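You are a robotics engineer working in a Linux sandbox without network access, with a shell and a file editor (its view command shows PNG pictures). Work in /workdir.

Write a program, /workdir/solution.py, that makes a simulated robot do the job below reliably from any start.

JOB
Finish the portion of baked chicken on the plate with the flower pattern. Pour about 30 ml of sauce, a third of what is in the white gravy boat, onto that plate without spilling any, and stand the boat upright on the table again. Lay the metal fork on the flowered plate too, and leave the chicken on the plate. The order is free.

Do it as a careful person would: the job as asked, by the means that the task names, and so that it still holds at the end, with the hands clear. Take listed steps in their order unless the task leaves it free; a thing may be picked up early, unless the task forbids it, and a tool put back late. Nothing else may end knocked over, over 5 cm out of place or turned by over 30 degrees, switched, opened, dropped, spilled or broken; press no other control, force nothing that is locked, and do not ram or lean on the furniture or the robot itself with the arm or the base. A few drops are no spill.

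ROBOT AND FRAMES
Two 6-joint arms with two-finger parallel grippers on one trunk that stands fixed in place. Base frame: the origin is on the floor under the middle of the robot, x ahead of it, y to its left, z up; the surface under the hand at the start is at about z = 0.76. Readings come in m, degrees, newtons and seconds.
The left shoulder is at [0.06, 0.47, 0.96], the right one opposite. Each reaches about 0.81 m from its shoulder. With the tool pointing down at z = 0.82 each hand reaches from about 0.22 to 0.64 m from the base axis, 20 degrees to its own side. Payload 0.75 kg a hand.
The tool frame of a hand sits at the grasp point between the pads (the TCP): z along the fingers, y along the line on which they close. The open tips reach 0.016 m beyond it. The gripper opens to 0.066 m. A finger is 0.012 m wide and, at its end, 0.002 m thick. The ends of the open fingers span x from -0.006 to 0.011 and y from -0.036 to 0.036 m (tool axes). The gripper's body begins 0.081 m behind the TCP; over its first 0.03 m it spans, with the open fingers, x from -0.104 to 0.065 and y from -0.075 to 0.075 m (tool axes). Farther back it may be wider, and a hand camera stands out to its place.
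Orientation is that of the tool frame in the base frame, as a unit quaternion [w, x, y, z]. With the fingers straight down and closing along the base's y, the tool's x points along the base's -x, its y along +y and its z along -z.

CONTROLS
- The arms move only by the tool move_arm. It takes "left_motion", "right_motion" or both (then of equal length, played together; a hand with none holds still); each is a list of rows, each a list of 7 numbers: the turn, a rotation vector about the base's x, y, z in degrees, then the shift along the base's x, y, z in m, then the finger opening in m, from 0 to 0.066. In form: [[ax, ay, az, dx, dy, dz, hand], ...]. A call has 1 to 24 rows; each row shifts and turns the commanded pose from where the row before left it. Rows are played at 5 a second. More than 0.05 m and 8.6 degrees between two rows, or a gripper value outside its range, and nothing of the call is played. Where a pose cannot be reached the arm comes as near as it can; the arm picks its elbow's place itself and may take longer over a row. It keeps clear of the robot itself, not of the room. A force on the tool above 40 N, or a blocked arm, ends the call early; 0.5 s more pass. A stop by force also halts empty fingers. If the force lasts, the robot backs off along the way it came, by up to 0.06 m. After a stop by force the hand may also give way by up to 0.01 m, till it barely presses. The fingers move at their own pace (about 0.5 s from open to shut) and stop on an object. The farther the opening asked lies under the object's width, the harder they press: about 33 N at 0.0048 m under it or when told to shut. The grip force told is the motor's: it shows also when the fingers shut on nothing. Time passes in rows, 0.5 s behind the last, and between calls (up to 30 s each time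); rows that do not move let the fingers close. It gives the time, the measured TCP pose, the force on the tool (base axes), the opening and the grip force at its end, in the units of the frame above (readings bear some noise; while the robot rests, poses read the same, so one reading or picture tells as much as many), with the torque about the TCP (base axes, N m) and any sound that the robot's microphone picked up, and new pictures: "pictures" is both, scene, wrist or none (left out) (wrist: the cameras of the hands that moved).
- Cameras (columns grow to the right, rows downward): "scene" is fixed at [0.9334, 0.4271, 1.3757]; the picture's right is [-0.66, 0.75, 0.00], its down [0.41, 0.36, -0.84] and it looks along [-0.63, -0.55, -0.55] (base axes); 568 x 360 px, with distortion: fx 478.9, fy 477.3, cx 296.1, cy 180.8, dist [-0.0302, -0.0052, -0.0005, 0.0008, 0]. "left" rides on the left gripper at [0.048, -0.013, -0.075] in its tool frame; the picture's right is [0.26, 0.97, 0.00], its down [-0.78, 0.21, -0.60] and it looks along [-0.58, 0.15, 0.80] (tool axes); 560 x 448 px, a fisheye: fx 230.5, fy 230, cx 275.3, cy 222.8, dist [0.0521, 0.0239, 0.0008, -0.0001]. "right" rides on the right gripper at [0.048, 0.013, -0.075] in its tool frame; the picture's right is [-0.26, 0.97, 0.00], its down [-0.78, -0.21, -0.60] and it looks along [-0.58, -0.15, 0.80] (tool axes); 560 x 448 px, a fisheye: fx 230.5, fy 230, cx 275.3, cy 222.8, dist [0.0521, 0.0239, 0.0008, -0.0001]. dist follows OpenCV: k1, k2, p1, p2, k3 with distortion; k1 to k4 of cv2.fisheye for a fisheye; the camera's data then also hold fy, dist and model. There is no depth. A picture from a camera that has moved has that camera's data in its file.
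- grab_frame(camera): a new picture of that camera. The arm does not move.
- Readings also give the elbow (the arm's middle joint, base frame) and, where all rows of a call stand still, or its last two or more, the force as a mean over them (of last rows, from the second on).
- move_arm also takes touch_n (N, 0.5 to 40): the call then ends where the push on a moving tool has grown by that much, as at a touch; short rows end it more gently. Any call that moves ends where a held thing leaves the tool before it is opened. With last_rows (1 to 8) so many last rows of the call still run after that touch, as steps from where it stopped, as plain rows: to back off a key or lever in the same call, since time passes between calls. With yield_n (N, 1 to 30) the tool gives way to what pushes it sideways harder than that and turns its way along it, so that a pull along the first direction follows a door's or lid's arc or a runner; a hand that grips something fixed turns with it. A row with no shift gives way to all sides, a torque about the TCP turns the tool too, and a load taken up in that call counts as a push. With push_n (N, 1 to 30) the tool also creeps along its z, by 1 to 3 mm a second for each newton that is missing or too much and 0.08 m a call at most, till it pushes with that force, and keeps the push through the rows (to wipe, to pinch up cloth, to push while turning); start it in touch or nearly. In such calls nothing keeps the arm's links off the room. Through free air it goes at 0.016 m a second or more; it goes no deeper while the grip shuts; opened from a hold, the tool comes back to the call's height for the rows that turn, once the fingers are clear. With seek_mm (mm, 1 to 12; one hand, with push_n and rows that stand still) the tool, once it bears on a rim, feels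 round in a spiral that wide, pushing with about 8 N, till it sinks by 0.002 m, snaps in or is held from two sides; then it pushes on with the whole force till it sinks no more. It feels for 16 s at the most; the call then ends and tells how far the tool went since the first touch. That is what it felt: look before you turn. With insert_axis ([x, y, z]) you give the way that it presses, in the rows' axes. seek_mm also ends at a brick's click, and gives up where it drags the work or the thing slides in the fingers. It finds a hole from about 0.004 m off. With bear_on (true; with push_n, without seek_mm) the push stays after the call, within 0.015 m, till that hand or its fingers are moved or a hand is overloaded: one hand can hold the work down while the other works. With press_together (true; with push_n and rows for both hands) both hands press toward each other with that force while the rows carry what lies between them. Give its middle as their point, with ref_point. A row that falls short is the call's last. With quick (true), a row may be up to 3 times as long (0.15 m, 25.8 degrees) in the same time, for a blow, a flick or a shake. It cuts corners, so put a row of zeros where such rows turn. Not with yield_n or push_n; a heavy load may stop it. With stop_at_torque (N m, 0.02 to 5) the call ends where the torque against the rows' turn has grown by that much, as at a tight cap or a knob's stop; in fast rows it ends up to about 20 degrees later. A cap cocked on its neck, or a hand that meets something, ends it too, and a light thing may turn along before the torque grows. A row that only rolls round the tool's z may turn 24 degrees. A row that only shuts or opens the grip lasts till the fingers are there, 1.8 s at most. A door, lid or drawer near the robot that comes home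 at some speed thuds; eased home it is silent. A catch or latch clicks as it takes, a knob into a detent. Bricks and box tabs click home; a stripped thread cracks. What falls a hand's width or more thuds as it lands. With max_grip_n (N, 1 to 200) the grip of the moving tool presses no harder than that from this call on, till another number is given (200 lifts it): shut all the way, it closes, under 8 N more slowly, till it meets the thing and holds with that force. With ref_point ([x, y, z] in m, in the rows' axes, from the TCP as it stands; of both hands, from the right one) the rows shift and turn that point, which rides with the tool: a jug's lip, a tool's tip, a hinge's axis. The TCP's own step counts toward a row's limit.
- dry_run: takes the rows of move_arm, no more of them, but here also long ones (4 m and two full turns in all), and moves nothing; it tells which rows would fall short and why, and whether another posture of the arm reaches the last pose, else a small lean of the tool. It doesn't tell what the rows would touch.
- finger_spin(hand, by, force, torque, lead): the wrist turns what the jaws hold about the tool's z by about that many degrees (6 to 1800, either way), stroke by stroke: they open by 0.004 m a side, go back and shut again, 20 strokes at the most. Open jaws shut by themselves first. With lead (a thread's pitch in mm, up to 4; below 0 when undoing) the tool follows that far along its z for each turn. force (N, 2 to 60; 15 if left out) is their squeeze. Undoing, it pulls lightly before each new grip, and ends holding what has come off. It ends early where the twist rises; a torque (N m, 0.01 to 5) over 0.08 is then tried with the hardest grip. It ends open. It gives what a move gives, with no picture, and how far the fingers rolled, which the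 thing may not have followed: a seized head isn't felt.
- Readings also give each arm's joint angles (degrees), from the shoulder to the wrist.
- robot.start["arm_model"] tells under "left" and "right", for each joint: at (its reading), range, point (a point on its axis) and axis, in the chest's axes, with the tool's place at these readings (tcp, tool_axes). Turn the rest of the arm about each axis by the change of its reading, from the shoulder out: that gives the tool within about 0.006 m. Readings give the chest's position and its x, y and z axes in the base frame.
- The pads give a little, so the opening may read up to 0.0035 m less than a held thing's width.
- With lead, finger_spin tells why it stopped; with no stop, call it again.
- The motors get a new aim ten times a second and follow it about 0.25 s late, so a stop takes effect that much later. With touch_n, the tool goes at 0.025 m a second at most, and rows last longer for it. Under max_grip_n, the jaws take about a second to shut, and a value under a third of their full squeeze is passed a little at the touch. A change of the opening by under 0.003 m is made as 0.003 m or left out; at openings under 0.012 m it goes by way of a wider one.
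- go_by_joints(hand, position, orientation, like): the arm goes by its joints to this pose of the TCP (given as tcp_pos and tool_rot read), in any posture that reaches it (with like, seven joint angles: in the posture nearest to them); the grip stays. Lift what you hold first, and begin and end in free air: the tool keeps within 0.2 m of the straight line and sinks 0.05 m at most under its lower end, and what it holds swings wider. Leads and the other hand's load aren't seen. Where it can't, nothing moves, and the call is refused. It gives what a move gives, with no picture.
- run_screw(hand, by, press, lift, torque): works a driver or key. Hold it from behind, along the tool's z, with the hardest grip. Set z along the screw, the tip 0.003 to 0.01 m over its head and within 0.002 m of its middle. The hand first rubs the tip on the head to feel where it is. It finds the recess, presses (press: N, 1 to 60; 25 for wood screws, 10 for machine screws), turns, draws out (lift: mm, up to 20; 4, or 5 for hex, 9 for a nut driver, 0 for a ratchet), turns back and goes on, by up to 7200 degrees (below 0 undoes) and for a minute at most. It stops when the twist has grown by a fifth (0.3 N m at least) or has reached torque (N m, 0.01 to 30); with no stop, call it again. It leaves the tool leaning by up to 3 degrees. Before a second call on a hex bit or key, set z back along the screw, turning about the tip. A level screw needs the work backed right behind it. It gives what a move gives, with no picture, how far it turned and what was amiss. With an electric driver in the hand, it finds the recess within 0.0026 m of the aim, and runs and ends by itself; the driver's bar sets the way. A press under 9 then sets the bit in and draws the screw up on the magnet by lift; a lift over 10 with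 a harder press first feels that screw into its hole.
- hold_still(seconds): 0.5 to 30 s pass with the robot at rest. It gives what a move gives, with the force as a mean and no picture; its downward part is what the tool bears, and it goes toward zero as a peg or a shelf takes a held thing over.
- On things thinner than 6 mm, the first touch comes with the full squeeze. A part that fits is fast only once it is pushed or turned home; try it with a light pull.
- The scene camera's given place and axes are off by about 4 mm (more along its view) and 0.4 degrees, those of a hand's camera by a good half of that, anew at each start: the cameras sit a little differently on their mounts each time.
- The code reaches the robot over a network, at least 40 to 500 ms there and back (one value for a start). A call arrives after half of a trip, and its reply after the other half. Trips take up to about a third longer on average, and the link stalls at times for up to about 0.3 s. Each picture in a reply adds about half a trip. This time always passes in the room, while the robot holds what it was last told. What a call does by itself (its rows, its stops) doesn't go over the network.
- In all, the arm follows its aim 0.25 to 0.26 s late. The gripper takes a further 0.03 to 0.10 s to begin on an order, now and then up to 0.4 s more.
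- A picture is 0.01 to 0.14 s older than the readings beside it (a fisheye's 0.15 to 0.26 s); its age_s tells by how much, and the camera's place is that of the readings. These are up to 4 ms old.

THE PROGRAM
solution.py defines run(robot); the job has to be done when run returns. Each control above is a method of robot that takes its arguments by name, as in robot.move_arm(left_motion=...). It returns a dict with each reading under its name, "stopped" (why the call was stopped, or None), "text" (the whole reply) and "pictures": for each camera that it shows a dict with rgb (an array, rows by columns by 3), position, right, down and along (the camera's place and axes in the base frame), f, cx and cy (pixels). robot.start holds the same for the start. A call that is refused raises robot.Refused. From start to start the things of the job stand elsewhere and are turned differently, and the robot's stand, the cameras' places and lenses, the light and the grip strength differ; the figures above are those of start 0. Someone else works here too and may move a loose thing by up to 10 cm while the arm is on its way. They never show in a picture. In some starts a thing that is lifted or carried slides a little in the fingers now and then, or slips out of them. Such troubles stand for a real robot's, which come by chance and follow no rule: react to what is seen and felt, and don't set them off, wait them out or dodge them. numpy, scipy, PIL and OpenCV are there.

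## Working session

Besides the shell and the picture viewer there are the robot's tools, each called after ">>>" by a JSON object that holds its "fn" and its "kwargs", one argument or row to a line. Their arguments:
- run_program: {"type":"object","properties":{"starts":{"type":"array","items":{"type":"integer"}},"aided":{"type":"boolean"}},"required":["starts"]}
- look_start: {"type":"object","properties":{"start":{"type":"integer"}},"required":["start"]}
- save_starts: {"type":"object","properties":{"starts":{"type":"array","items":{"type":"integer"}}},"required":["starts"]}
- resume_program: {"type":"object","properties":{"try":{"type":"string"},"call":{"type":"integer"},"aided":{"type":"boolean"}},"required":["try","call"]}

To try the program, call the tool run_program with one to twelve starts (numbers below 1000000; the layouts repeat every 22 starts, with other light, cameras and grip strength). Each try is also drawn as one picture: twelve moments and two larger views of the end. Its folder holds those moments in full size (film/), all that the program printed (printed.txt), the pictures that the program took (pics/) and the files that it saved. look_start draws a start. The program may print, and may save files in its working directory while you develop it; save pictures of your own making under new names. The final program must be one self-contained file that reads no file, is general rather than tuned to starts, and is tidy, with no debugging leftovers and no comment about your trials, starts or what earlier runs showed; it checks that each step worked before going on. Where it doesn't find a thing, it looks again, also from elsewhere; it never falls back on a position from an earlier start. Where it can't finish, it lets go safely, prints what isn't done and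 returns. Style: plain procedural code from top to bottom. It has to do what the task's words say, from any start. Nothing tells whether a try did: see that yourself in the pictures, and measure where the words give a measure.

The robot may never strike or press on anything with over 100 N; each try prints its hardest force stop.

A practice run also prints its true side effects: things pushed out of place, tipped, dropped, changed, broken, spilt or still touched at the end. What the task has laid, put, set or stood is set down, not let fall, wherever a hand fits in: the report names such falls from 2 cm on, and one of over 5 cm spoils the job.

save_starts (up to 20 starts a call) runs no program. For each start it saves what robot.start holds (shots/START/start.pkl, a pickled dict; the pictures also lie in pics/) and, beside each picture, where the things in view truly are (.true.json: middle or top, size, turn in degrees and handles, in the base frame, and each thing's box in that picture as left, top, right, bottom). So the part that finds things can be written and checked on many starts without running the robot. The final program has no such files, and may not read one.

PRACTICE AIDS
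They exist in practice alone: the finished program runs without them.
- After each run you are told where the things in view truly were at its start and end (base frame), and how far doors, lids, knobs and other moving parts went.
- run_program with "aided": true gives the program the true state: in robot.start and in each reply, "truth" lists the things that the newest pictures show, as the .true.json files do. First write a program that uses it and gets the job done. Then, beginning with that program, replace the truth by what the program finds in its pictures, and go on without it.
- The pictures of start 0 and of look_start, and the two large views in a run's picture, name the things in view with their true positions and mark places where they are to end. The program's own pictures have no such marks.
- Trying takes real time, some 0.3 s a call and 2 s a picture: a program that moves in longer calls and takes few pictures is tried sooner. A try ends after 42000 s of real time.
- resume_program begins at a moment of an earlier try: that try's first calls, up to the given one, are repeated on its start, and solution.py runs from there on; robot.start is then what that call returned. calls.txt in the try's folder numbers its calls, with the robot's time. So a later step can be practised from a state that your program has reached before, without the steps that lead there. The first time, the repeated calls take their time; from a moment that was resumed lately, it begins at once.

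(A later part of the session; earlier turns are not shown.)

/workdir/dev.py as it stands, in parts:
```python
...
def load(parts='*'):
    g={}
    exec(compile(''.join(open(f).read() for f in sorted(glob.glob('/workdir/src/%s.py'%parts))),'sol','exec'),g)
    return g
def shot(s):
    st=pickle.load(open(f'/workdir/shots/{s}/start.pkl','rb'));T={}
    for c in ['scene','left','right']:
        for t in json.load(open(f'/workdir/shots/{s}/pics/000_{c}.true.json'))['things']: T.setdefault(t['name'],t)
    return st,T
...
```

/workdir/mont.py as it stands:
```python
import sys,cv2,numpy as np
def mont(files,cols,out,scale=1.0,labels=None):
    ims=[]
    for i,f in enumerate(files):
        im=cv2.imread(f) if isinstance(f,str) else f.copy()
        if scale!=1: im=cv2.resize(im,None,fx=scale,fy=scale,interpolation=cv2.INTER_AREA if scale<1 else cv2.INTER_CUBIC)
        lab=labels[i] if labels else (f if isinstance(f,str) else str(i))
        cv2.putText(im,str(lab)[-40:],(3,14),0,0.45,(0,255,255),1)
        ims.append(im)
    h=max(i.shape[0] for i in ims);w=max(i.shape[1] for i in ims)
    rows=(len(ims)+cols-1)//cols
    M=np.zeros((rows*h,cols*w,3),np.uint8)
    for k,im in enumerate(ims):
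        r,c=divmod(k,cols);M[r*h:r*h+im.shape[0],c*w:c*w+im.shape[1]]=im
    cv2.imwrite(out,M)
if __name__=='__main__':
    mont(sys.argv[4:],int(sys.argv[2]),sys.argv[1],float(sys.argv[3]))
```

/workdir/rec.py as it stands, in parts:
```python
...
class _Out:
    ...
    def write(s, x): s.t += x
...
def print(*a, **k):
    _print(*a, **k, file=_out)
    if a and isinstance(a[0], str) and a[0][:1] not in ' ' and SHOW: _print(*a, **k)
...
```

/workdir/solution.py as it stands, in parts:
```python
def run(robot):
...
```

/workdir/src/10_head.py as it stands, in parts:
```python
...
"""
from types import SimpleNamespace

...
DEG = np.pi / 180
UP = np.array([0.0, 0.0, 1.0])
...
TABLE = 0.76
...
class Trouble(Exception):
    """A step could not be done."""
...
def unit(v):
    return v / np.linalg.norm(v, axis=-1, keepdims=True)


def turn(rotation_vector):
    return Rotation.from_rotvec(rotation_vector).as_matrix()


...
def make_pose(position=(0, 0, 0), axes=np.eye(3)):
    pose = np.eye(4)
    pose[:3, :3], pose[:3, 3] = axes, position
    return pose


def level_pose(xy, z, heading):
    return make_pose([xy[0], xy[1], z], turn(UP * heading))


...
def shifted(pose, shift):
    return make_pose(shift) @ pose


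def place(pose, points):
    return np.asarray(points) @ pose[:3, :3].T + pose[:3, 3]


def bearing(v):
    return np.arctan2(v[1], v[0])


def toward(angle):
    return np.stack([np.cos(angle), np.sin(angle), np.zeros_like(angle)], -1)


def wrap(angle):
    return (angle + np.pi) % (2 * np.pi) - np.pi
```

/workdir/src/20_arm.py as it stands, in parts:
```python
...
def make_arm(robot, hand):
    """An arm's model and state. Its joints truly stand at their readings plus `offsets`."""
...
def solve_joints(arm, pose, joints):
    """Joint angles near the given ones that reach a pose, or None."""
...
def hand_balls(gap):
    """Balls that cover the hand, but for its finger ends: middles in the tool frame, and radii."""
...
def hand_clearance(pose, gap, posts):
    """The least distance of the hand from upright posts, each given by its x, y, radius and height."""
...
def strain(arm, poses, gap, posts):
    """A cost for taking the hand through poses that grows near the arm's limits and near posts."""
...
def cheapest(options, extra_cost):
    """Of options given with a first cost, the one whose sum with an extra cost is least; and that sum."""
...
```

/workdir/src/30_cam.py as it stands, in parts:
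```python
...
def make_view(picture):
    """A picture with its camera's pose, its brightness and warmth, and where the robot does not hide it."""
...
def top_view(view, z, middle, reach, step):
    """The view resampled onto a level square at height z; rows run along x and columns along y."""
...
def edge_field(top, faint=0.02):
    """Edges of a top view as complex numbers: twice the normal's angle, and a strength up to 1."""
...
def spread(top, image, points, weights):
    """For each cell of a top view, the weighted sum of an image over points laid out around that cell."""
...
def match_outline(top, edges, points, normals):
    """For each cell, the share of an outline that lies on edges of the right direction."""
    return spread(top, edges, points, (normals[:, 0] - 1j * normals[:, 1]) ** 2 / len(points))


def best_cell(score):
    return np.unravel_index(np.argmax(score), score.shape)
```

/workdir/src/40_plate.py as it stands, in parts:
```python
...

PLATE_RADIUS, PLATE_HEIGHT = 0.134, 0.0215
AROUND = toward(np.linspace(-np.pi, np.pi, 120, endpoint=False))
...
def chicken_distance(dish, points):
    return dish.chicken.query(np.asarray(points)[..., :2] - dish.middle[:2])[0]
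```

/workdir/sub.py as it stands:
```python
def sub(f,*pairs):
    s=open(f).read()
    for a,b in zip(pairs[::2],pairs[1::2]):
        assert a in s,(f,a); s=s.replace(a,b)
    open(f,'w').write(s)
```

View /workdir/v/a.png

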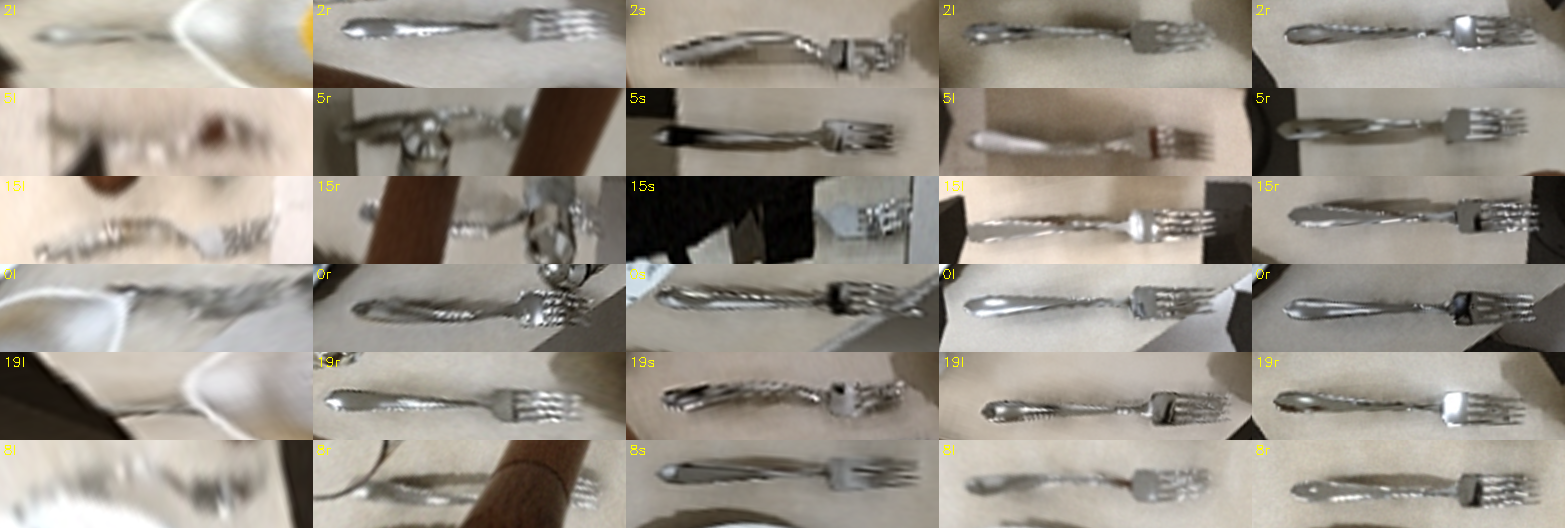

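```bash
cd /workdir; cat > src/70_fork.py <<'E'
# ---------------------------------------------------------------- the fork
# Its frame: origin on the table under its middle, x toward the tines, z up.

FORK_X, FORK_HALF_WIDTH, FORK_Z = np.transpose([[-99, 3, 2], [-86, 9, 4], [-60, 7, 8], [-15, 4.5, 13], [10, 3.5, 14],
                                                [28, 4, 9], [38, 13, 5], [55, 13.5, 2], [99, 10.5, 9]]) / 1000
FORK_SPINE = np.outer(np.linspace(-0.099, 0.099, 12), [1, 0, 0])
FORK_GAP = 0.024
FORK_LAID = 0.015


def fork_grips():
    """Hand poses in the fork's frame that pinch its handle with the tips just above the table, each with a cost."""
    grips = []
    for along in (-0.015, 0.005, -0.035, -0.055):
        for lean in np.radians([0, -12, 12, -24, 24, -36, 36]):
            for side in np.radians([0, -8, 8, -16, 16, -24, 24, -30, 30]):
                for heading in (0, np.pi):
                    axes = turn([side, 0, 0]) @ turn([0, lean, 0]) @ turn(UP * heading) @ turn([0, np.pi, 0])
                    tips = np.array([0.001 + 0.007 * abs(np.sin(lean)) + FORK_GAP / 2 * abs(np.sin(side))])
                    under = np.interp(along, FORK_X, FORK_Z) - tips[0] - np.interp(along, FORK_X, FORK_HALF_WIDTH) * abs(np.sin(side))
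                    if under > 0.003:
                        spot = np.array([along, (np.interp(along, FORK_X, FORK_Z) - tips[0]) * np.tan(side), tips[0]])
                        cost = ((along + 0.012) / 0.025) ** 2 + (lean / (24 * DEG)) ** 2 + (side / (16 * DEG)) ** 2
                        grips.append((cost, make_pose(spot - axes @ [0.0037, 0, 0.016], axes)))
    return grips


def fork_places(dish):
    """Poses in which the fork lies on the plate beside the chicken, each with a cost."""
    places = []
    for side in np.radians(np.arange(0, 360, 12)):
        for radius in (0.02, 0.03, 0.04, 0.05, 0.06, 0.07):
            middle = dish.middle + radius * toward(side)
            poses = [level_pose(middle, TABLE + FORK_LAID, side + way) for way in (np.pi / 2, -np.pi / 2)]
            free = chicken_distance(dish, place(poses[0], FORK_SPINE)).min()
            if free > 0.03:
                places += [((radius / 0.05) ** 4, pose) for pose in poses]
                break
    return places


def fork_way(dish, fork, goal, posts):
    """Poses of the fork on its way to the plate, turning late, as low as clears the rim, the chicken and the posts."""
    swing = wrap(bearing(goal[:, 0]) - bearing(fork[:, 0]))
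    way = [level_pose(fork[:2, 3] + share * (goal - fork)[:2, 3], TABLE, bearing(fork[:, 0]) + share ** 2 * swing)
           for share in np.linspace(0, 1, 7)]
    points = np.concatenate([place(pose, FORK_SPINE) for pose in way])
    heights = [PLATE_HEIGHT, CHICKEN_HEIGHT * (chicken_distance(dish, points).min() < 0.025)]
    heights += [height for x, y, radius, height in posts if np.hypot(points[:, 0] - x, points[:, 1] - y).min() < radius + 0.018]
    return [shifted(pose, UP * (max(heights) + 0.018)) for pose in way]


def plan_fork(arm, fork, dish, posts):
    """The grip and the place on the plate that suit an arm best, and their cost."""
    places = [(cost + (wrap(bearing(goal[:, 0]) - bearing(fork[:, 0])) / (90 * DEG)) ** 2, goal) for cost, goal in fork_places(dish)]

    def best_place(grip):
        def effort(goal):
            way = fork_way(dish, fork, goal, posts)
            cost = strain(arm, [goal @ grip], FORK_GAP, posts)
            if cost < np.inf:
                cost = strain(arm, [pose @ grip for pose in [fork] + way + [goal]], FORK_GAP, posts)
            return cost + ((way[0][2, 3] - TABLE) / 0.07) ** 2

        if strain(arm, [shifted(fork @ grip, UP * height) for height in (0, 0.06, 0.12)], FORK_GAP, posts) == np.inf:
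            return None, np.inf
        return cheapest(places, effort)

    grip, cost = cheapest(fork_grips(), lambda grip: best_place(grip)[1])
    return (grip, best_place(grip)[0], cost) if cost < np.inf else (None, None, np.inf)


def boat_posts(boat):
    return [[*place(boat, [x, 0, 0])[:2], radius, 0.075] for x, radius in ((-0.08, 0.022), (-0.012, 0.048), (0.036, 0.047), (0.08, 0.017))]


E
sed -i 's/^PLATE_RADIUS, PLATE_HEIGHT = 0.134, 0.0215/PLATE_RADIUS, PLATE_HEIGHT, CHICKEN_HEIGHT = 0.134, 0.0215, 0.052/' src/40_plate.py
cat > t35.py <<'E'
from dev import *
import sys
g=load();globals().update(g)
ch=pickle.load(open('chick.pkl','rb'))
def scene(s):
    st,T=shot(s);robot=SimpleNamespace(start=st);arms=[make_arm(robot,h) for h in HANDS]
    P=np.array(T['flowered plate']['centre']);dish=SimpleNamespace(middle=P,chicken=KDTree(ch));b=T['gravy boat'];B=level_pose(b['centre'],TABLE,(b['yaw']+180)*DEG)
    if s%22 in(4,12): B=level_pose(P[:2]+unit(B[:2,3]-P[:2])*.21,TABLE,-np.pi/2)
    f=T['dinner fork'];F=level_pose(f['centre'],TABLE,f['yaw']*DEG)
    posts=[[P[0]-.13,P[1]-.245,.026,.18]]+boat_posts(B)
    other=[[P[0]-.22,P[1]-.25,.021,.088],[P[0],P[1]-.27,.04,.092],[P[0]+.115,P[1]-.26,.04,.092]]
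    return arms,dish,F,posts,other,B
if __name__=='__main__':
  for s in range(int(sys.argv[1]),22,2):
    arms,dish,F,posts,other,B=scene(s);o=''
    for a in arms:
        t=time.time();grip,goal,c=plan_fork(a,F,dish,posts)
        if grip is None:o+=f' | {a.hand[0]} none {time.time()-t:.0f}s';continue
        W=[F]+fork_way(dish,F,goal,posts)+[goal];P=[w@grip for w in W];Q=[solve_joints(a,p,a.home) for p in P];z=grip[:3,2]
        o+=f' | {a.hand[0]} c{c:.1f} x{place(grip,[.0037,0,.016])[0]*1000:.0f} ln{np.arcsin(z[0])/DEG:.0f} sd{np.arctan2(z[1],-z[2])/DEG:.0f} at{bearing(goal[:2,3]-dish.middle[:2])/DEG:.0f}/{np.linalg.norm(goal[:2,3]-dish.middle[:2])*1000:.0f} H{(W[1][2,3]-TABLE)*1000:.0f} J3 {Q[0][2]/DEG:.0f},{Q[-1][2]/DEG:.0f} clr{min(hand_clearance(p,FORK_GAP,posts) for p in P)*1000:.0f}/{min(hand_clearance(p,FORK_GAP,other) for p in P)*1000:.0f} {time.time()-t:.0f}s'
    print(s,o,flush=True)
E
export OMP_NUM_THREADS=1; (timeout 550 python3 t35.py 0 > /tmp/a0 & timeout 550 python3 t35.py 1 > /tmp/a1; wait); sort -n /tmp/a0 /tmp/a1
```

```text
0  | l c3.2 x-15 ln12 sd16 at144/50 H39 J3 54,56 clr29/88 3s | r c5.1 x5 ln-12 sd16 at168/60 H39 J3 108,49 clr29/58 16s
1  | l c2.1 x-15 ln12 sd8 at144/50 H39 J3 63,57 clr35/57 2s | r c6.8 x5 ln-24 sd8 at168/60 H39 J3 106,39 clr29/11 15s
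2  | l c2.5 x-15 ln-12 sd-8 at132/40 H39 J3 53,48 clr40/44 2s | r c6.1 x-15 ln24 sd-8 at168/60 H39 J3 104,46 clr21/17 13s
3  | l c5.4 x5 ln-24 sd16 at120/40 H70 J3 58,84 clr21/7 3s | r c10.7 x5 ln-36 sd16 at168/60 H70 J3 88,43 clr25/-2 3s
4  | l c8.6 x5 ln-12 sd30 at120/40 H70 J3 51,84 clr18/59 2s | r c7.5 x5 ln-36 sd8 at168/60 H70 J3 101,59 clr25/-7 6s
5  | l c7.2 x-15 ln12 sd-24 at120/40 H70 J3 44,66 clr23/39 2s | r c7.6 x-35 ln36 sd-8 at144/50 H70 J3 102,48 clr33/27 16s
6  | l c6.1 x-15 ln12 sd-24 at120/40 H70 J3 46,65 clr29/40 2s | r c7.6 x-35 ln36 sd-8 at144/50 H70 J3 105,48 clr33/33 16s
7  | l c3.4 x-15 ln0 sd16 at132/40 H39 J3 48,47 clr25/68 3s | r c4.7 x5 ln-24 sd-8 at132/40 H39 J3 116,42 clr42/33 14s
8  | l none 2s | r c4.8 x-15 ln12 sd-8 at168/60 H70 J3 66,67 clr44/-13 13s
9  | l c8.3 x5 ln-12 sd30 at120/40 H70 J3 45,71 clr33/50 2s | r c9.6 x5 ln-36 sd16 at168/60 H70 J3 95,47 clr45/8 7s
10  | l c9.2 x5 ln-12 sd30 at120/40 H70 J3 45,84 clr20/51 2s | r c8.7 x5 ln-36 sd16 at156/60 H70 J3 99,59 clr21/-1 5s
11  | l c9.6 x5 ln-12 sd30 at120/40 H70 J3 45,85 clr19/52 2s | r c8.8 x5 ln-36 sd16 at156/60 H70 J3 95,59 clr21/3 5s
12  | l none 2s | r c14.0 x5 ln-36 sd-8 at132/40 H93 J3 112,47 clr8/-17 3s
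13  | l c5.7 x5 ln-12 sd16 at120/40 H93 J3 58,51 clr26/100 6s | r c10.9 x5 ln24 sd-24 at-168/70 H93 J3 101,48 clr45/39 16s
14  | l none 2s | r c4.0 x-35 ln24 sd0 at120/40 H70 J3 116,54 clr28/-7 7s
15  | l c3.2 x5 ln-24 sd8 at120/40 H70 J3 72,87 clr29/-1 4s | r none 6s
16  | l c6.1 x5 ln-12 sd24 at120/40 H70 J3 56,89 clr21/70 3s | r c15.1 x5 ln-36 sd16 at168/60 H70 J3 73,43 clr8/27 3s
17  | l c8.3 x5 ln12 sd-30 at120/40 H70 J3 45,83 clr31/72 2s | r c5.4 x-35 ln36 sd0 at132/40 H70 J3 110,61 clr30/-17 7s
18  | l none 2s | r c11.2 x5 ln-36 sd16 at168/60 H70 J3 90,47 clr17/2 3s
19  | l c4.4 x-15 ln-24 sd-16 at144/50 H39 J3 54,55 clr28/69 3s | r c4.1 x-15 ln12 sd-8 at168/60 H39 J3 105,46 clr37/31 13s
20  | l none 2s | r c6.0 x-55 ln24 sd0 at120/40 H70 J3 116,63 clr24/-11 6s
21  | l c5.0 x-15 ln12 sd-24 at120/40 H70 J3 54,79 clr29/33 3s | r c5.2 x-35 ln36 sd0 at132/40 H70 J3 117,58 clr33/11 13s
```

```bash
cd /workdir; cat > src/70_fork.py <<'E'
# ---------------------------------------------------------------- the fork
# Its frame: origin on the table under its middle, x toward the tines, z up.

FORK_X, FORK_HALF_WIDTH, FORK_Z = np.transpose([[-99, 3, 2], [-86, 9, 4], [-60, 7, 8], [-15, 4.5, 13], [10, 3.5, 14],
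                                                [28, 4, 9], [38, 13, 5], [55, 13.5, 2], [99, 10.5, 9]]) / 1000
FORK_SPINE = np.outer(np.linspace(-0.099, 0.099, 12), [1, 0, 0])
FORK_GAP = 0.024
FORK_LAID = 0.015
FINGERTIPS = np.array([0.0037, 0, 0.016])


def fork_grips():
    """Hand poses in the fork's frame that pinch its handle with the tips just above the table, each with a cost."""
    grips = []
    for along, lean, side in product((-0.015, 0.005, -0.035, -0.055), np.radians([0, -12, 12, -24, 24, -36, 36]),
                                     np.radians([0, -8, 8, -16, 16, -24, 24, -30, 30])):
        height, half_width = np.interp(along, FORK_X, FORK_Z), np.interp(along, FORK_X, FORK_HALF_WIDTH)
        tips = max(height - 0.009, 0.001 + 0.007 * abs(np.sin(lean)) + FORK_GAP / 2 * abs(np.sin(side)))
        if height - tips - half_width * abs(np.sin(side)) > 0.003:
            cost = ((along + 0.012) / 0.025) ** 2 + (lean / (24 * DEG)) ** 2 + (side / (16 * DEG)) ** 2
            for heading in (0, np.pi):
                axes = turn([side, 0, 0]) @ turn([0, lean, 0]) @ turn(UP * heading) @ turn([0, np.pi, 0])
                grips.append((cost, make_pose([along, (height - tips) * np.tan(side), tips] - axes @ FINGERTIPS, axes)))
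    return grips


def blind_risk(fork, grip, dish):
    """A cost for hand parts that come lower than a glass or shaker is tall, unless toward the plate."""
    middles, radii = hand_balls(FORK_GAP)
    middles, plate = place(grip, middles), place(np.linalg.inv(fork), dish.middle)
    beside = (middles[:, 1] * np.sign(plate[1]) - radii > -0.05) & (np.abs(middles[:, 0]) + radii < 0.12)
    over_plate = np.linalg.norm((middles - plate)[:, :2], axis=1) < PLATE_RADIUS
    return (np.max((0.092 - middles[:, 2] + radii)[~(beside | over_plate)], initial=0) / 0.006) ** 2


def fork_way(dish, fork, middle, heading, roll, posts):
    """The fork's poses to a place on the plate, turning late and as low as clears the rim and the posts."""
    swing = wrap(heading - bearing(fork[:, 0]))
    way = [level_pose(fork[:2, 3] + share * (middle - fork[:3, 3])[:2], TABLE, heading - (1 - share ** 2) * swing)
           @ make_pose(axes=turn([share ** 2 * roll, 0, 0])) for share in np.linspace(0, 1, 8)]
    points, posts = np.concatenate([place(pose, FORK_SPINE) for pose in way]), np.reshape(posts, (-1, 4))
    passed = KDTree(points[:, :2]).query(posts[:, :2])[0] < posts[:, 2] + 0.018
    height = np.max(posts[passed, 3], initial=PLATE_HEIGHT) + 0.018
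    return [shifted(pose, UP * height) for pose in way] + [shifted(way[-1], UP * FORK_LAID)]


def fork_ways(dish, fork, posts):
    """Ways that lay the fork on the plate beside the chicken, each with a cost."""
    ways = []
    for side in np.radians(np.arange(0, 360, 12)):
        for radius in (0.02, 0.03, 0.04, 0.05, 0.06, 0.07):
            middle = dish.middle + radius * toward(side)
            if chicken_distance(dish, place(level_pose(middle, TABLE, side + np.pi / 2), FORK_SPINE)).min() > 0.03:
                for heading, roll in product((side + np.pi / 2, side - np.pi / 2), np.radians([0, -14, 14, -28, 28])):
                    way = fork_way(dish, fork, middle, heading, roll, posts)
                    cost = (radius / 0.05) ** 4 + (roll / (20 * DEG)) ** 2 + ((way[0][2, 3] - TABLE) / 0.07) ** 2
                    ways.append((cost + (wrap(heading - bearing(fork[:, 0])) / (120 * DEG)) ** 2, way))
                break
    return ways


def plan_fork(arms, fork, dish, posts):
    """The arm, the grip and the way that bring the fork onto the plate with the most room to spare."""
    posts = posts + [[*(dish.middle[:2] + point), 0.003, CHICKEN_HEIGHT] for point in dish.chicken.data[::7]]
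    ways, options = fork_ways(dish, fork, posts), []
    for arm, (cost, grip) in product(arms, fork_grips()):
        cost += blind_risk(fork, grip, dish)
        if cost < 30:
            cost += strain(arm, [shifted(fork @ grip, UP * height) for height in (0, 0.06, 0.12)], FORK_GAP, posts)
            options += [(cost + more, (arm, grip, way)) for more, way in ways if cost + more < 30]

    def effort(option):
        arm, grip, way = option
        if strain(arm, [way[-1] @ grip], FORK_GAP, posts) == np.inf:
            return np.inf
        return strain(arm, [pose @ grip for pose in way], FORK_GAP, posts)

    plan, cost = cheapest(options, effort)
    print("   fork plan cost", round(cost, 1), len(options))  # DEV
    if plan is None:
        raise Trouble("no arm can bring the fork to the plate")
    return plan


def boat_posts(boat):
    return [[*place(boat, [x, 0, 0])[:2], radius, 0.075] for x, radius in ((-0.08, 0.022), (-0.012, 0.048), (0.036, 0.047), (0.08, 0.017))]


E
python3 - <<'E'
from sub import sub
sub('src/10_head.py','from types import','from itertools import product\nfrom types import')
s=open('t35.py').read();s=s[:s.index("if __name__")]+'''def tell(s,arms,dish,F,posts,other):
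        t=time.time();out=[];g['print']=lambda *a:out.append(a[1])
        try:a,grip,W=plan_fork(arms,F,dish,posts)
        except Trouble: print(s,'none',round(time.time()-t));return
        goal=W[-1];W=[F]+W;P=[w@grip for w in W];Q=[solve_joints(a,p,a.home) for p in P];z=grip[:3,2];cp=[[*(dish.middle[:2]+p),.003,.052] for p in ch[::5]]
        sw=np.concatenate([place(w,FORK_SPINE) for w in W]);fc=min(np.hypot(*(sw[:,:2]-o[:2]).T).min()-o[2] for o in other)
        print(s,f'{a.hand[0]} c{out[0]:.1f} x{place(grip,FINGERTIPS)[0]*1000:.0f} ln{np.arcsin(z[0])/DEG:.0f} sd{np.arctan2(z[1],-z[2])/DEG:.0f} risk{blind_risk(F,grip,dish):.1f} at{bearing(goal[:2,3]-dish.middle[:2])/DEG:.0f}/{np.linalg.norm(goal[:2,3]-dish.middle[:2])*1000:.0f} sw{wrap(bearing(goal[:,0])-bearing(F[:,0]))/DEG:.0f} roll{np.arcsin(goal[2,1])/DEG:.0f} H{(W[1][2,3]-TABLE)*1000:.0f} J3 {Q[0][2]/DEG:.0f},{Q[-1][2]/DEG:.0f} clr{min(hand_clearance(p,FORK_GAP,posts) for p in P)*1000:.0f} oth{min(hand_clearance(p,FORK_GAP,other) for p in P)*1000:.0f} ch{hand_clearance(P[-1],FORK_GAP,cp)*1000:.0f} fk{fc*1000:.0f} {time.time()-t:.0f}s',flush=True)
if __name__=='__main__':
  for s in range(int(sys.argv[1]),22,2):
    arms,dish,F,posts,other,B=scene(s);tell(s,arms,dish,F,posts,other)
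'''
open('t35.py','w').write(s)
E
export OMP_NUM_THREADS=1; (timeout 550 python3 t35.py 0 > /tmp/a0 & timeout 550 python3 t35.py 1 > /tmp/a1; wait); sort -n /tmp/a0 /tmp/a1
```

```text
0 r c5.9 x-15 ln-12 sd0 risk0.1 at180/70 sw33 roll14 H39 J3 103,50 clr30 oth57 ch28 fk51 8s
1 l c2.6 x-15 ln12 sd0 risk0.1 at144/50 sw-37 roll14 H39 J3 57,68 clr35 oth61 ch29 fk24 2s
2 l c3.1 x5 ln-12 sd0 risk0.0 at144/50 sw-38 roll-14 H39 J3 56,68 clr35 oth65 ch26 fk40 2s
3 l c7.1 x5 ln-24 sd24 risk0.0 at120/40 sw30 roll0 H70 J3 67,91 clr19 oth21 ch19 fk42 1s
4 l c9.0 x5 ln-12 sd30 risk0.0 at120/40 sw30 roll-14 H70 J3 51,67 clr32 oth59 ch11 fk59 4s
5 l c8.5 x5 ln24 sd-24 risk0.0 at120/40 sw32 roll0 H70 J3 46,66 clr28 oth34 ch19 fk60 17s
6 l c7.6 x5 ln24 sd-24 risk0.0 at120/40 sw30 roll0 H70 J3 50,66 clr28 oth37 ch19 fk60 15s
7 r c7.3 x-15 ln-12 sd0 risk0.1 at180/70 sw18 roll14 H93 J3 103,50 clr30 oth67 ch28 fk51 14s
8 r c5.4 x-15 ln-12 sd16 risk0.0 at168/60 sw79 roll0 H70 J3 78,59 clr23 oth36 ch28 fk58 6s
9 l c9.1 x5 ln-12 sd30 risk0.0 at120/40 sw25 roll0 H70 J3 45,71 clr33 oth50 ch22 fk55 6s
10 l c10.4 x5 ln-12 sd30 risk0.0 at120/40 sw27 roll0 H70 J3 45,84 clr20 oth51 ch22 fk44 3s
11 r c11.3 x5 ln-24 sd24 risk0.0 at168/60 sw81 roll0 H70 J3 81,54 clr17 oth32 ch18 fk50 4s
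12 none 5
13 l c4.6 x5 ln-12 sd8 risk0.0 at120/40 sw86 roll14 H93 J3 58,61 clr31 oth91 ch20 fk73 3s
14 r c7.4 x-15 ln24 sd-16 risk0.0 at156/60 sw70 roll0 H70 J3 101,64 clr24 oth17 ch18 fk55 2s
15 l c5.1 x5 ln-24 sd8 risk0.1 at108/60 sw14 roll0 H70 J3 71,94 clr27 oth2 ch32 fk50 1s
16 l c7.1 x5 ln-12 sd24 risk0.0 at120/40 sw32 roll0 H70 J3 54,88 clr19 oth75 ch18 fk60 1s
17 l c9.6 x5 ln12 sd-30 risk0.0 at120/40 sw27 roll0 H70 J3 45,83 clr31 oth72 ch21 fk56 5s
18 r c12.7 x5 ln-24 sd24 risk0.0 at180/70 sw86 roll14 H70 J3 75,62 clr17 oth31 ch29 fk47 4s
19 r c6.0 x5 ln12 sd0 risk0.0 at180/70 sw-1 roll-14 H39 J3 96,55 clr34 oth54 ch25 fk42 8s
20 r c11.8 x5 ln12 sd-30 risk0.0 at-168/70 sw106 roll0 H70 J3 74,76 clr18 oth72 ch23 fk43 5s
21 l c5.8 x-15 ln12 sd-24 risk0.0 at120/40 sw27 roll0 H70 J3 54,79 clr29 oth33 ch21 fk53 5s
```

```bash
cd /workdir
python3 - <<'E'
from sub import sub
sub('src/70_fork.py','(0.092 - middles','(0.098 - middles','/ 0.006) ** 2','/ 0.008) ** 2',
'def fork_grips():','''def fork_edges(start, end, shares):
    """Points and normals of lines along a stretch of the fork, at shares of its half width."""
    x = np.arange(start, end, 0.003)
    half = np.interp(x, FORK_X, FORK_HALF_WIDTH)
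    points = np.concatenate([np.column_stack([x, share * half, 0 * x]) for share in shares])
    return points, np.tile([0, 1, 0], (len(points), 1))


def search_fork(view, middle, reach):
    """The pose of a fork that lies flat: a slim handle and a row of tines, with bare ground on either side."""
    top = top_view(view, TABLE + 0.007, middle, reach + 0.115, 0.0015)
    edges, seen = edge_field(top, 0.035), 1.0 * top.clear
    handle, tines = fork_edges(-0.092, 0.025, (-1, -0.6, 0.6, 1)), fork_edges(0.058, 0.096, np.linspace(-1, 1, 9))
    ground = np.concatenate([part + [0, side, 0] for side, start in ((0.021, -0.1), (-0.021, -0.1)) for part in [fork_edges(start, 0.02, [np.sign(side)])[0]]]
                            + [fork_edges(0.035, 0.1, [np.sign(side)])[0] + [0, side, 0] for side in (-0.012, 0.012)])
    found = []
    for heading in np.radians(np.arange(0, 360, 3)):
        axes = turn(UP * heading).T
        parts = [match_outline(top, edges, points @ axes, normals @ axes) for points, normals in (handle, tines)]
        score = np.sqrt(np.prod(np.maximum(parts, 0), axis=0)) - spread(top, np.abs(edges), ground @ axes, 1 / len(ground))
        cell = best_cell(score)
        found.append((score[cell], heading, top.points[cell], [p[cell] for p in parts]))
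    return found


def fork_grips():''')
E
cat > t36.py <<'E'
from dev import *
g=load();globals().update(g)
D=pickle.load(open('fork.pkl','rb'))
for d in D:
    v=make_view(d.lens);v.pose=d.pose;t=time.time();c=np.array(d.fork['centre']);F=level_pose(c,TABLE,d.fork['yaw']*DEG)
    found=search_fork(v,WORK_MIDDLE if d.tag=='survey' else c+[.03,.02,0],.3 if d.tag=='survey' else .2)
    ok=[f for f in found if np.linalg.norm((f[2]-c)[:2])<.03 and abs(wrap(f[1]-d.fork['yaw']*DEG))<.3];bad=max((f for f in found if not any(f is o for o in ok)),key=lambda f:f[0])
    b=max(ok,key=lambda f:f[0]) if ok else None
    print(d.run[9:],d.hand[0],d.tag,b and f"{b[0]:.2f} {np.round(b[3],2)} err {(place(np.linalg.inv(F),b[2])[:2]*1000).round()} {wrap(b[1]-d.fork['yaw']*DEG)/DEG:.0f}",f'| bad {bad[0]:.2f} {np.round(bad[3],2)} at {(bad[2][:2]-d.plate[:2]).round(2)} {wrap(bad[1]-d.fork["yaw"]*DEG)/DEG:.0f} {time.time()-t:.0f}s')
E
python3 t36.py | sed 's/  */ /g'
```

```text
2 l survey None | bad 0.49 [0.62 0.47] at [-0.38 -0.21] 175 6s
2 r survey None | bad 0.40 [0.53 0.47] at [ 0.14 -0.17] 133 4s
2 s survey None | bad 0.40 [0.84 0.76] at [-0.02 0.2 ] -101 6s
2 l fork None | bad 0.37 [0.45 0.42] at [-0.06 0.15] 79 3s
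2 r fork 0.41 [0.63 0.39] err [-2. 8.] 1 | bad 0.39 [0.64 0.5 ] at [0.05 0.14] 82 3s
5 l survey None | bad 0.58 [0.86 0.68] at [-0.08 -0.38] 104 5s
5 r survey None | bad 0.48 [0.68 0.62] at [0.24 0.25] 62 5s
5 s survey 0.35 [0.6 0.31] err [-12. -11.] 5 | bad 0.51 [0.63 0.57] at [0.07 0.14] 176 6s
5 l fork None | bad 0.37 [0.78 0.54] at [-0.11 -0.34] -82 3s
5 r fork 0.36 [0.48 0.34] err [-6. 3.] -1 | bad 0.36 [0.29 0.53] at [-0.17 -0.17] -178 3s
15 l survey None | bad 0.63 [0.73 0.84] at [-0.14 -0.31] 92 5s
15 r survey None | bad 0.50 [0.68 0.69] at [-0.14 -0.08] -97 5s
15 s survey None | bad 0.38 [0.59 0.42] at [ 0.09 -0.44] 104 5s
15 l fork 0.31 [0.5 0.35] err [-7. -8.] 2 | bad 0.46 [0.5 0.46] at [ 0.06 -0.14] -163 3s
15 r fork 0.40 [0.6 0.33] err [3. 5.] -1 | bad 0.45 [0.38 0.63] at [-0.2 -0.19] -178 3s
0 l survey None | bad 0.52 [0.68 0.58] at [-0.13 -0.32] 39 5s
0 r survey 0.20 [0.54 0.28] err [10. 3.] -3 | bad 0.43 [0.49 0.6 ] at [ 0.15 -0.18] -15 4s
0 s survey 0.37 [0.63 0.41] err [-3. 10.] 0 | bad 0.57 [0.77 0.52] at [-0.26 0.32] -147 4s
0 l fork 0.46 [0.71 0.45] err [-7. 4.] 0 | bad 0.43 [0.49 0.55] at [0.08 0.15] -63 3s
0 r fork 0.53 [0.64 0.55] err [ 4. -1.] 0 | bad 0.39 [0.39 0.5 ] at [-0.22 -0.12] 177 3s
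19 l survey None | bad 0.41 [0.85 0.63] at [0.2 0.13] -100 4s
19 r survey None | bad 0.48 [0.54 0.58] at [-0.14 0.25] -4 5s
19 s survey None | bad 0.42 [0.46 0.48] at [-0.34 -0.29] 179 5s
19 l fork 0.40 [0.59 0.42] err [ 3. -11.] 2 | bad 0.51 [0.61 0.59] at [0.09 0.15] 83 3s
19 r fork 0.45 [0.67 0.46] err [-6. -7.] -4 | bad 0.37 [0.43 0.66] at [-0.27 0.15] -142 3s
8 l survey None | bad 0.45 [0.69 0.67] at [-0.14 0.32] -101 5s
8 r survey None | bad 0.32 [0.58 0.64] at [0.3 0.37] 73 5s
8 s survey 0.42 [0.56 0.39] err [ 6. 14.] -5 | bad 0.44 [0.72 0.57] at [-0.23 -0.24] 7 5s
8 l fork 0.25 [0.41 0.22] err [-23. 4.] 1 | bad 0.41 [0.62 0.54] at [-0.13 -0.41] -137 3s
8 r fork 0.33 [0.6 0.27] err [6. 3.] -2 | bad 0.38 [0.64 0.45] at [0.08 0.14] 172 3s
```

```bash
cd /workdir && ls && ls src && wc -l src/*.py
```

```text
ba.pkl
ba.py
ba2.pkl
cam.py
chick.pkl
dev.py
edges.pkl
exp1.py
exp10.py
exp2.py
exp3.py
exp4.py
exp5.py
exp6.py
exp7.py
exp8.py
exp9.py
fork.pkl
held.pkl
inner.pkl
kin.py
lib0.py
mk.sh
mont.py
old60.py
pics
rec.py
runs
shape.pkl
shape.py
shots
show.sh
shview.py
solution.py
src
start0
sub.py
t1.py
t10.py
t11.py
t12.py
t13.py
t14.py
t15.py
t16.py
t17.py
t18.py
t19.py
t2.py
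t20.py
t21.py
t22.py
t23.py
t24.py
t25.py
t26.py
t27.py
t28.py
t29.py
t3.py
t30.py
t31.py
t32.py
t33.py
t34.py
t35.py
t36.py
t4.py
t5.py
t6.py
t7.py
t8.py
t9.py
tab.py
v
10_head.py
20_arm.py
30_cam.py
32_fit.py
40_plate.py
42_cal.py
45_survey.py
50_boat.py
52_sauce.py
60_pour.py
70_fork.py
   77 src/10_head.py
  264 src/20_arm.py
   82 src/30_cam.py
   74 src/32_fit.py
   55 src/40_plate.py
   77 src/42_cal.py
   77 src/45_survey.py
   79 src/50_boat.py
   34 src/52_sauce.py
  249 src/60_pour.py
  113 src/70_fork.py
 1181 total
```

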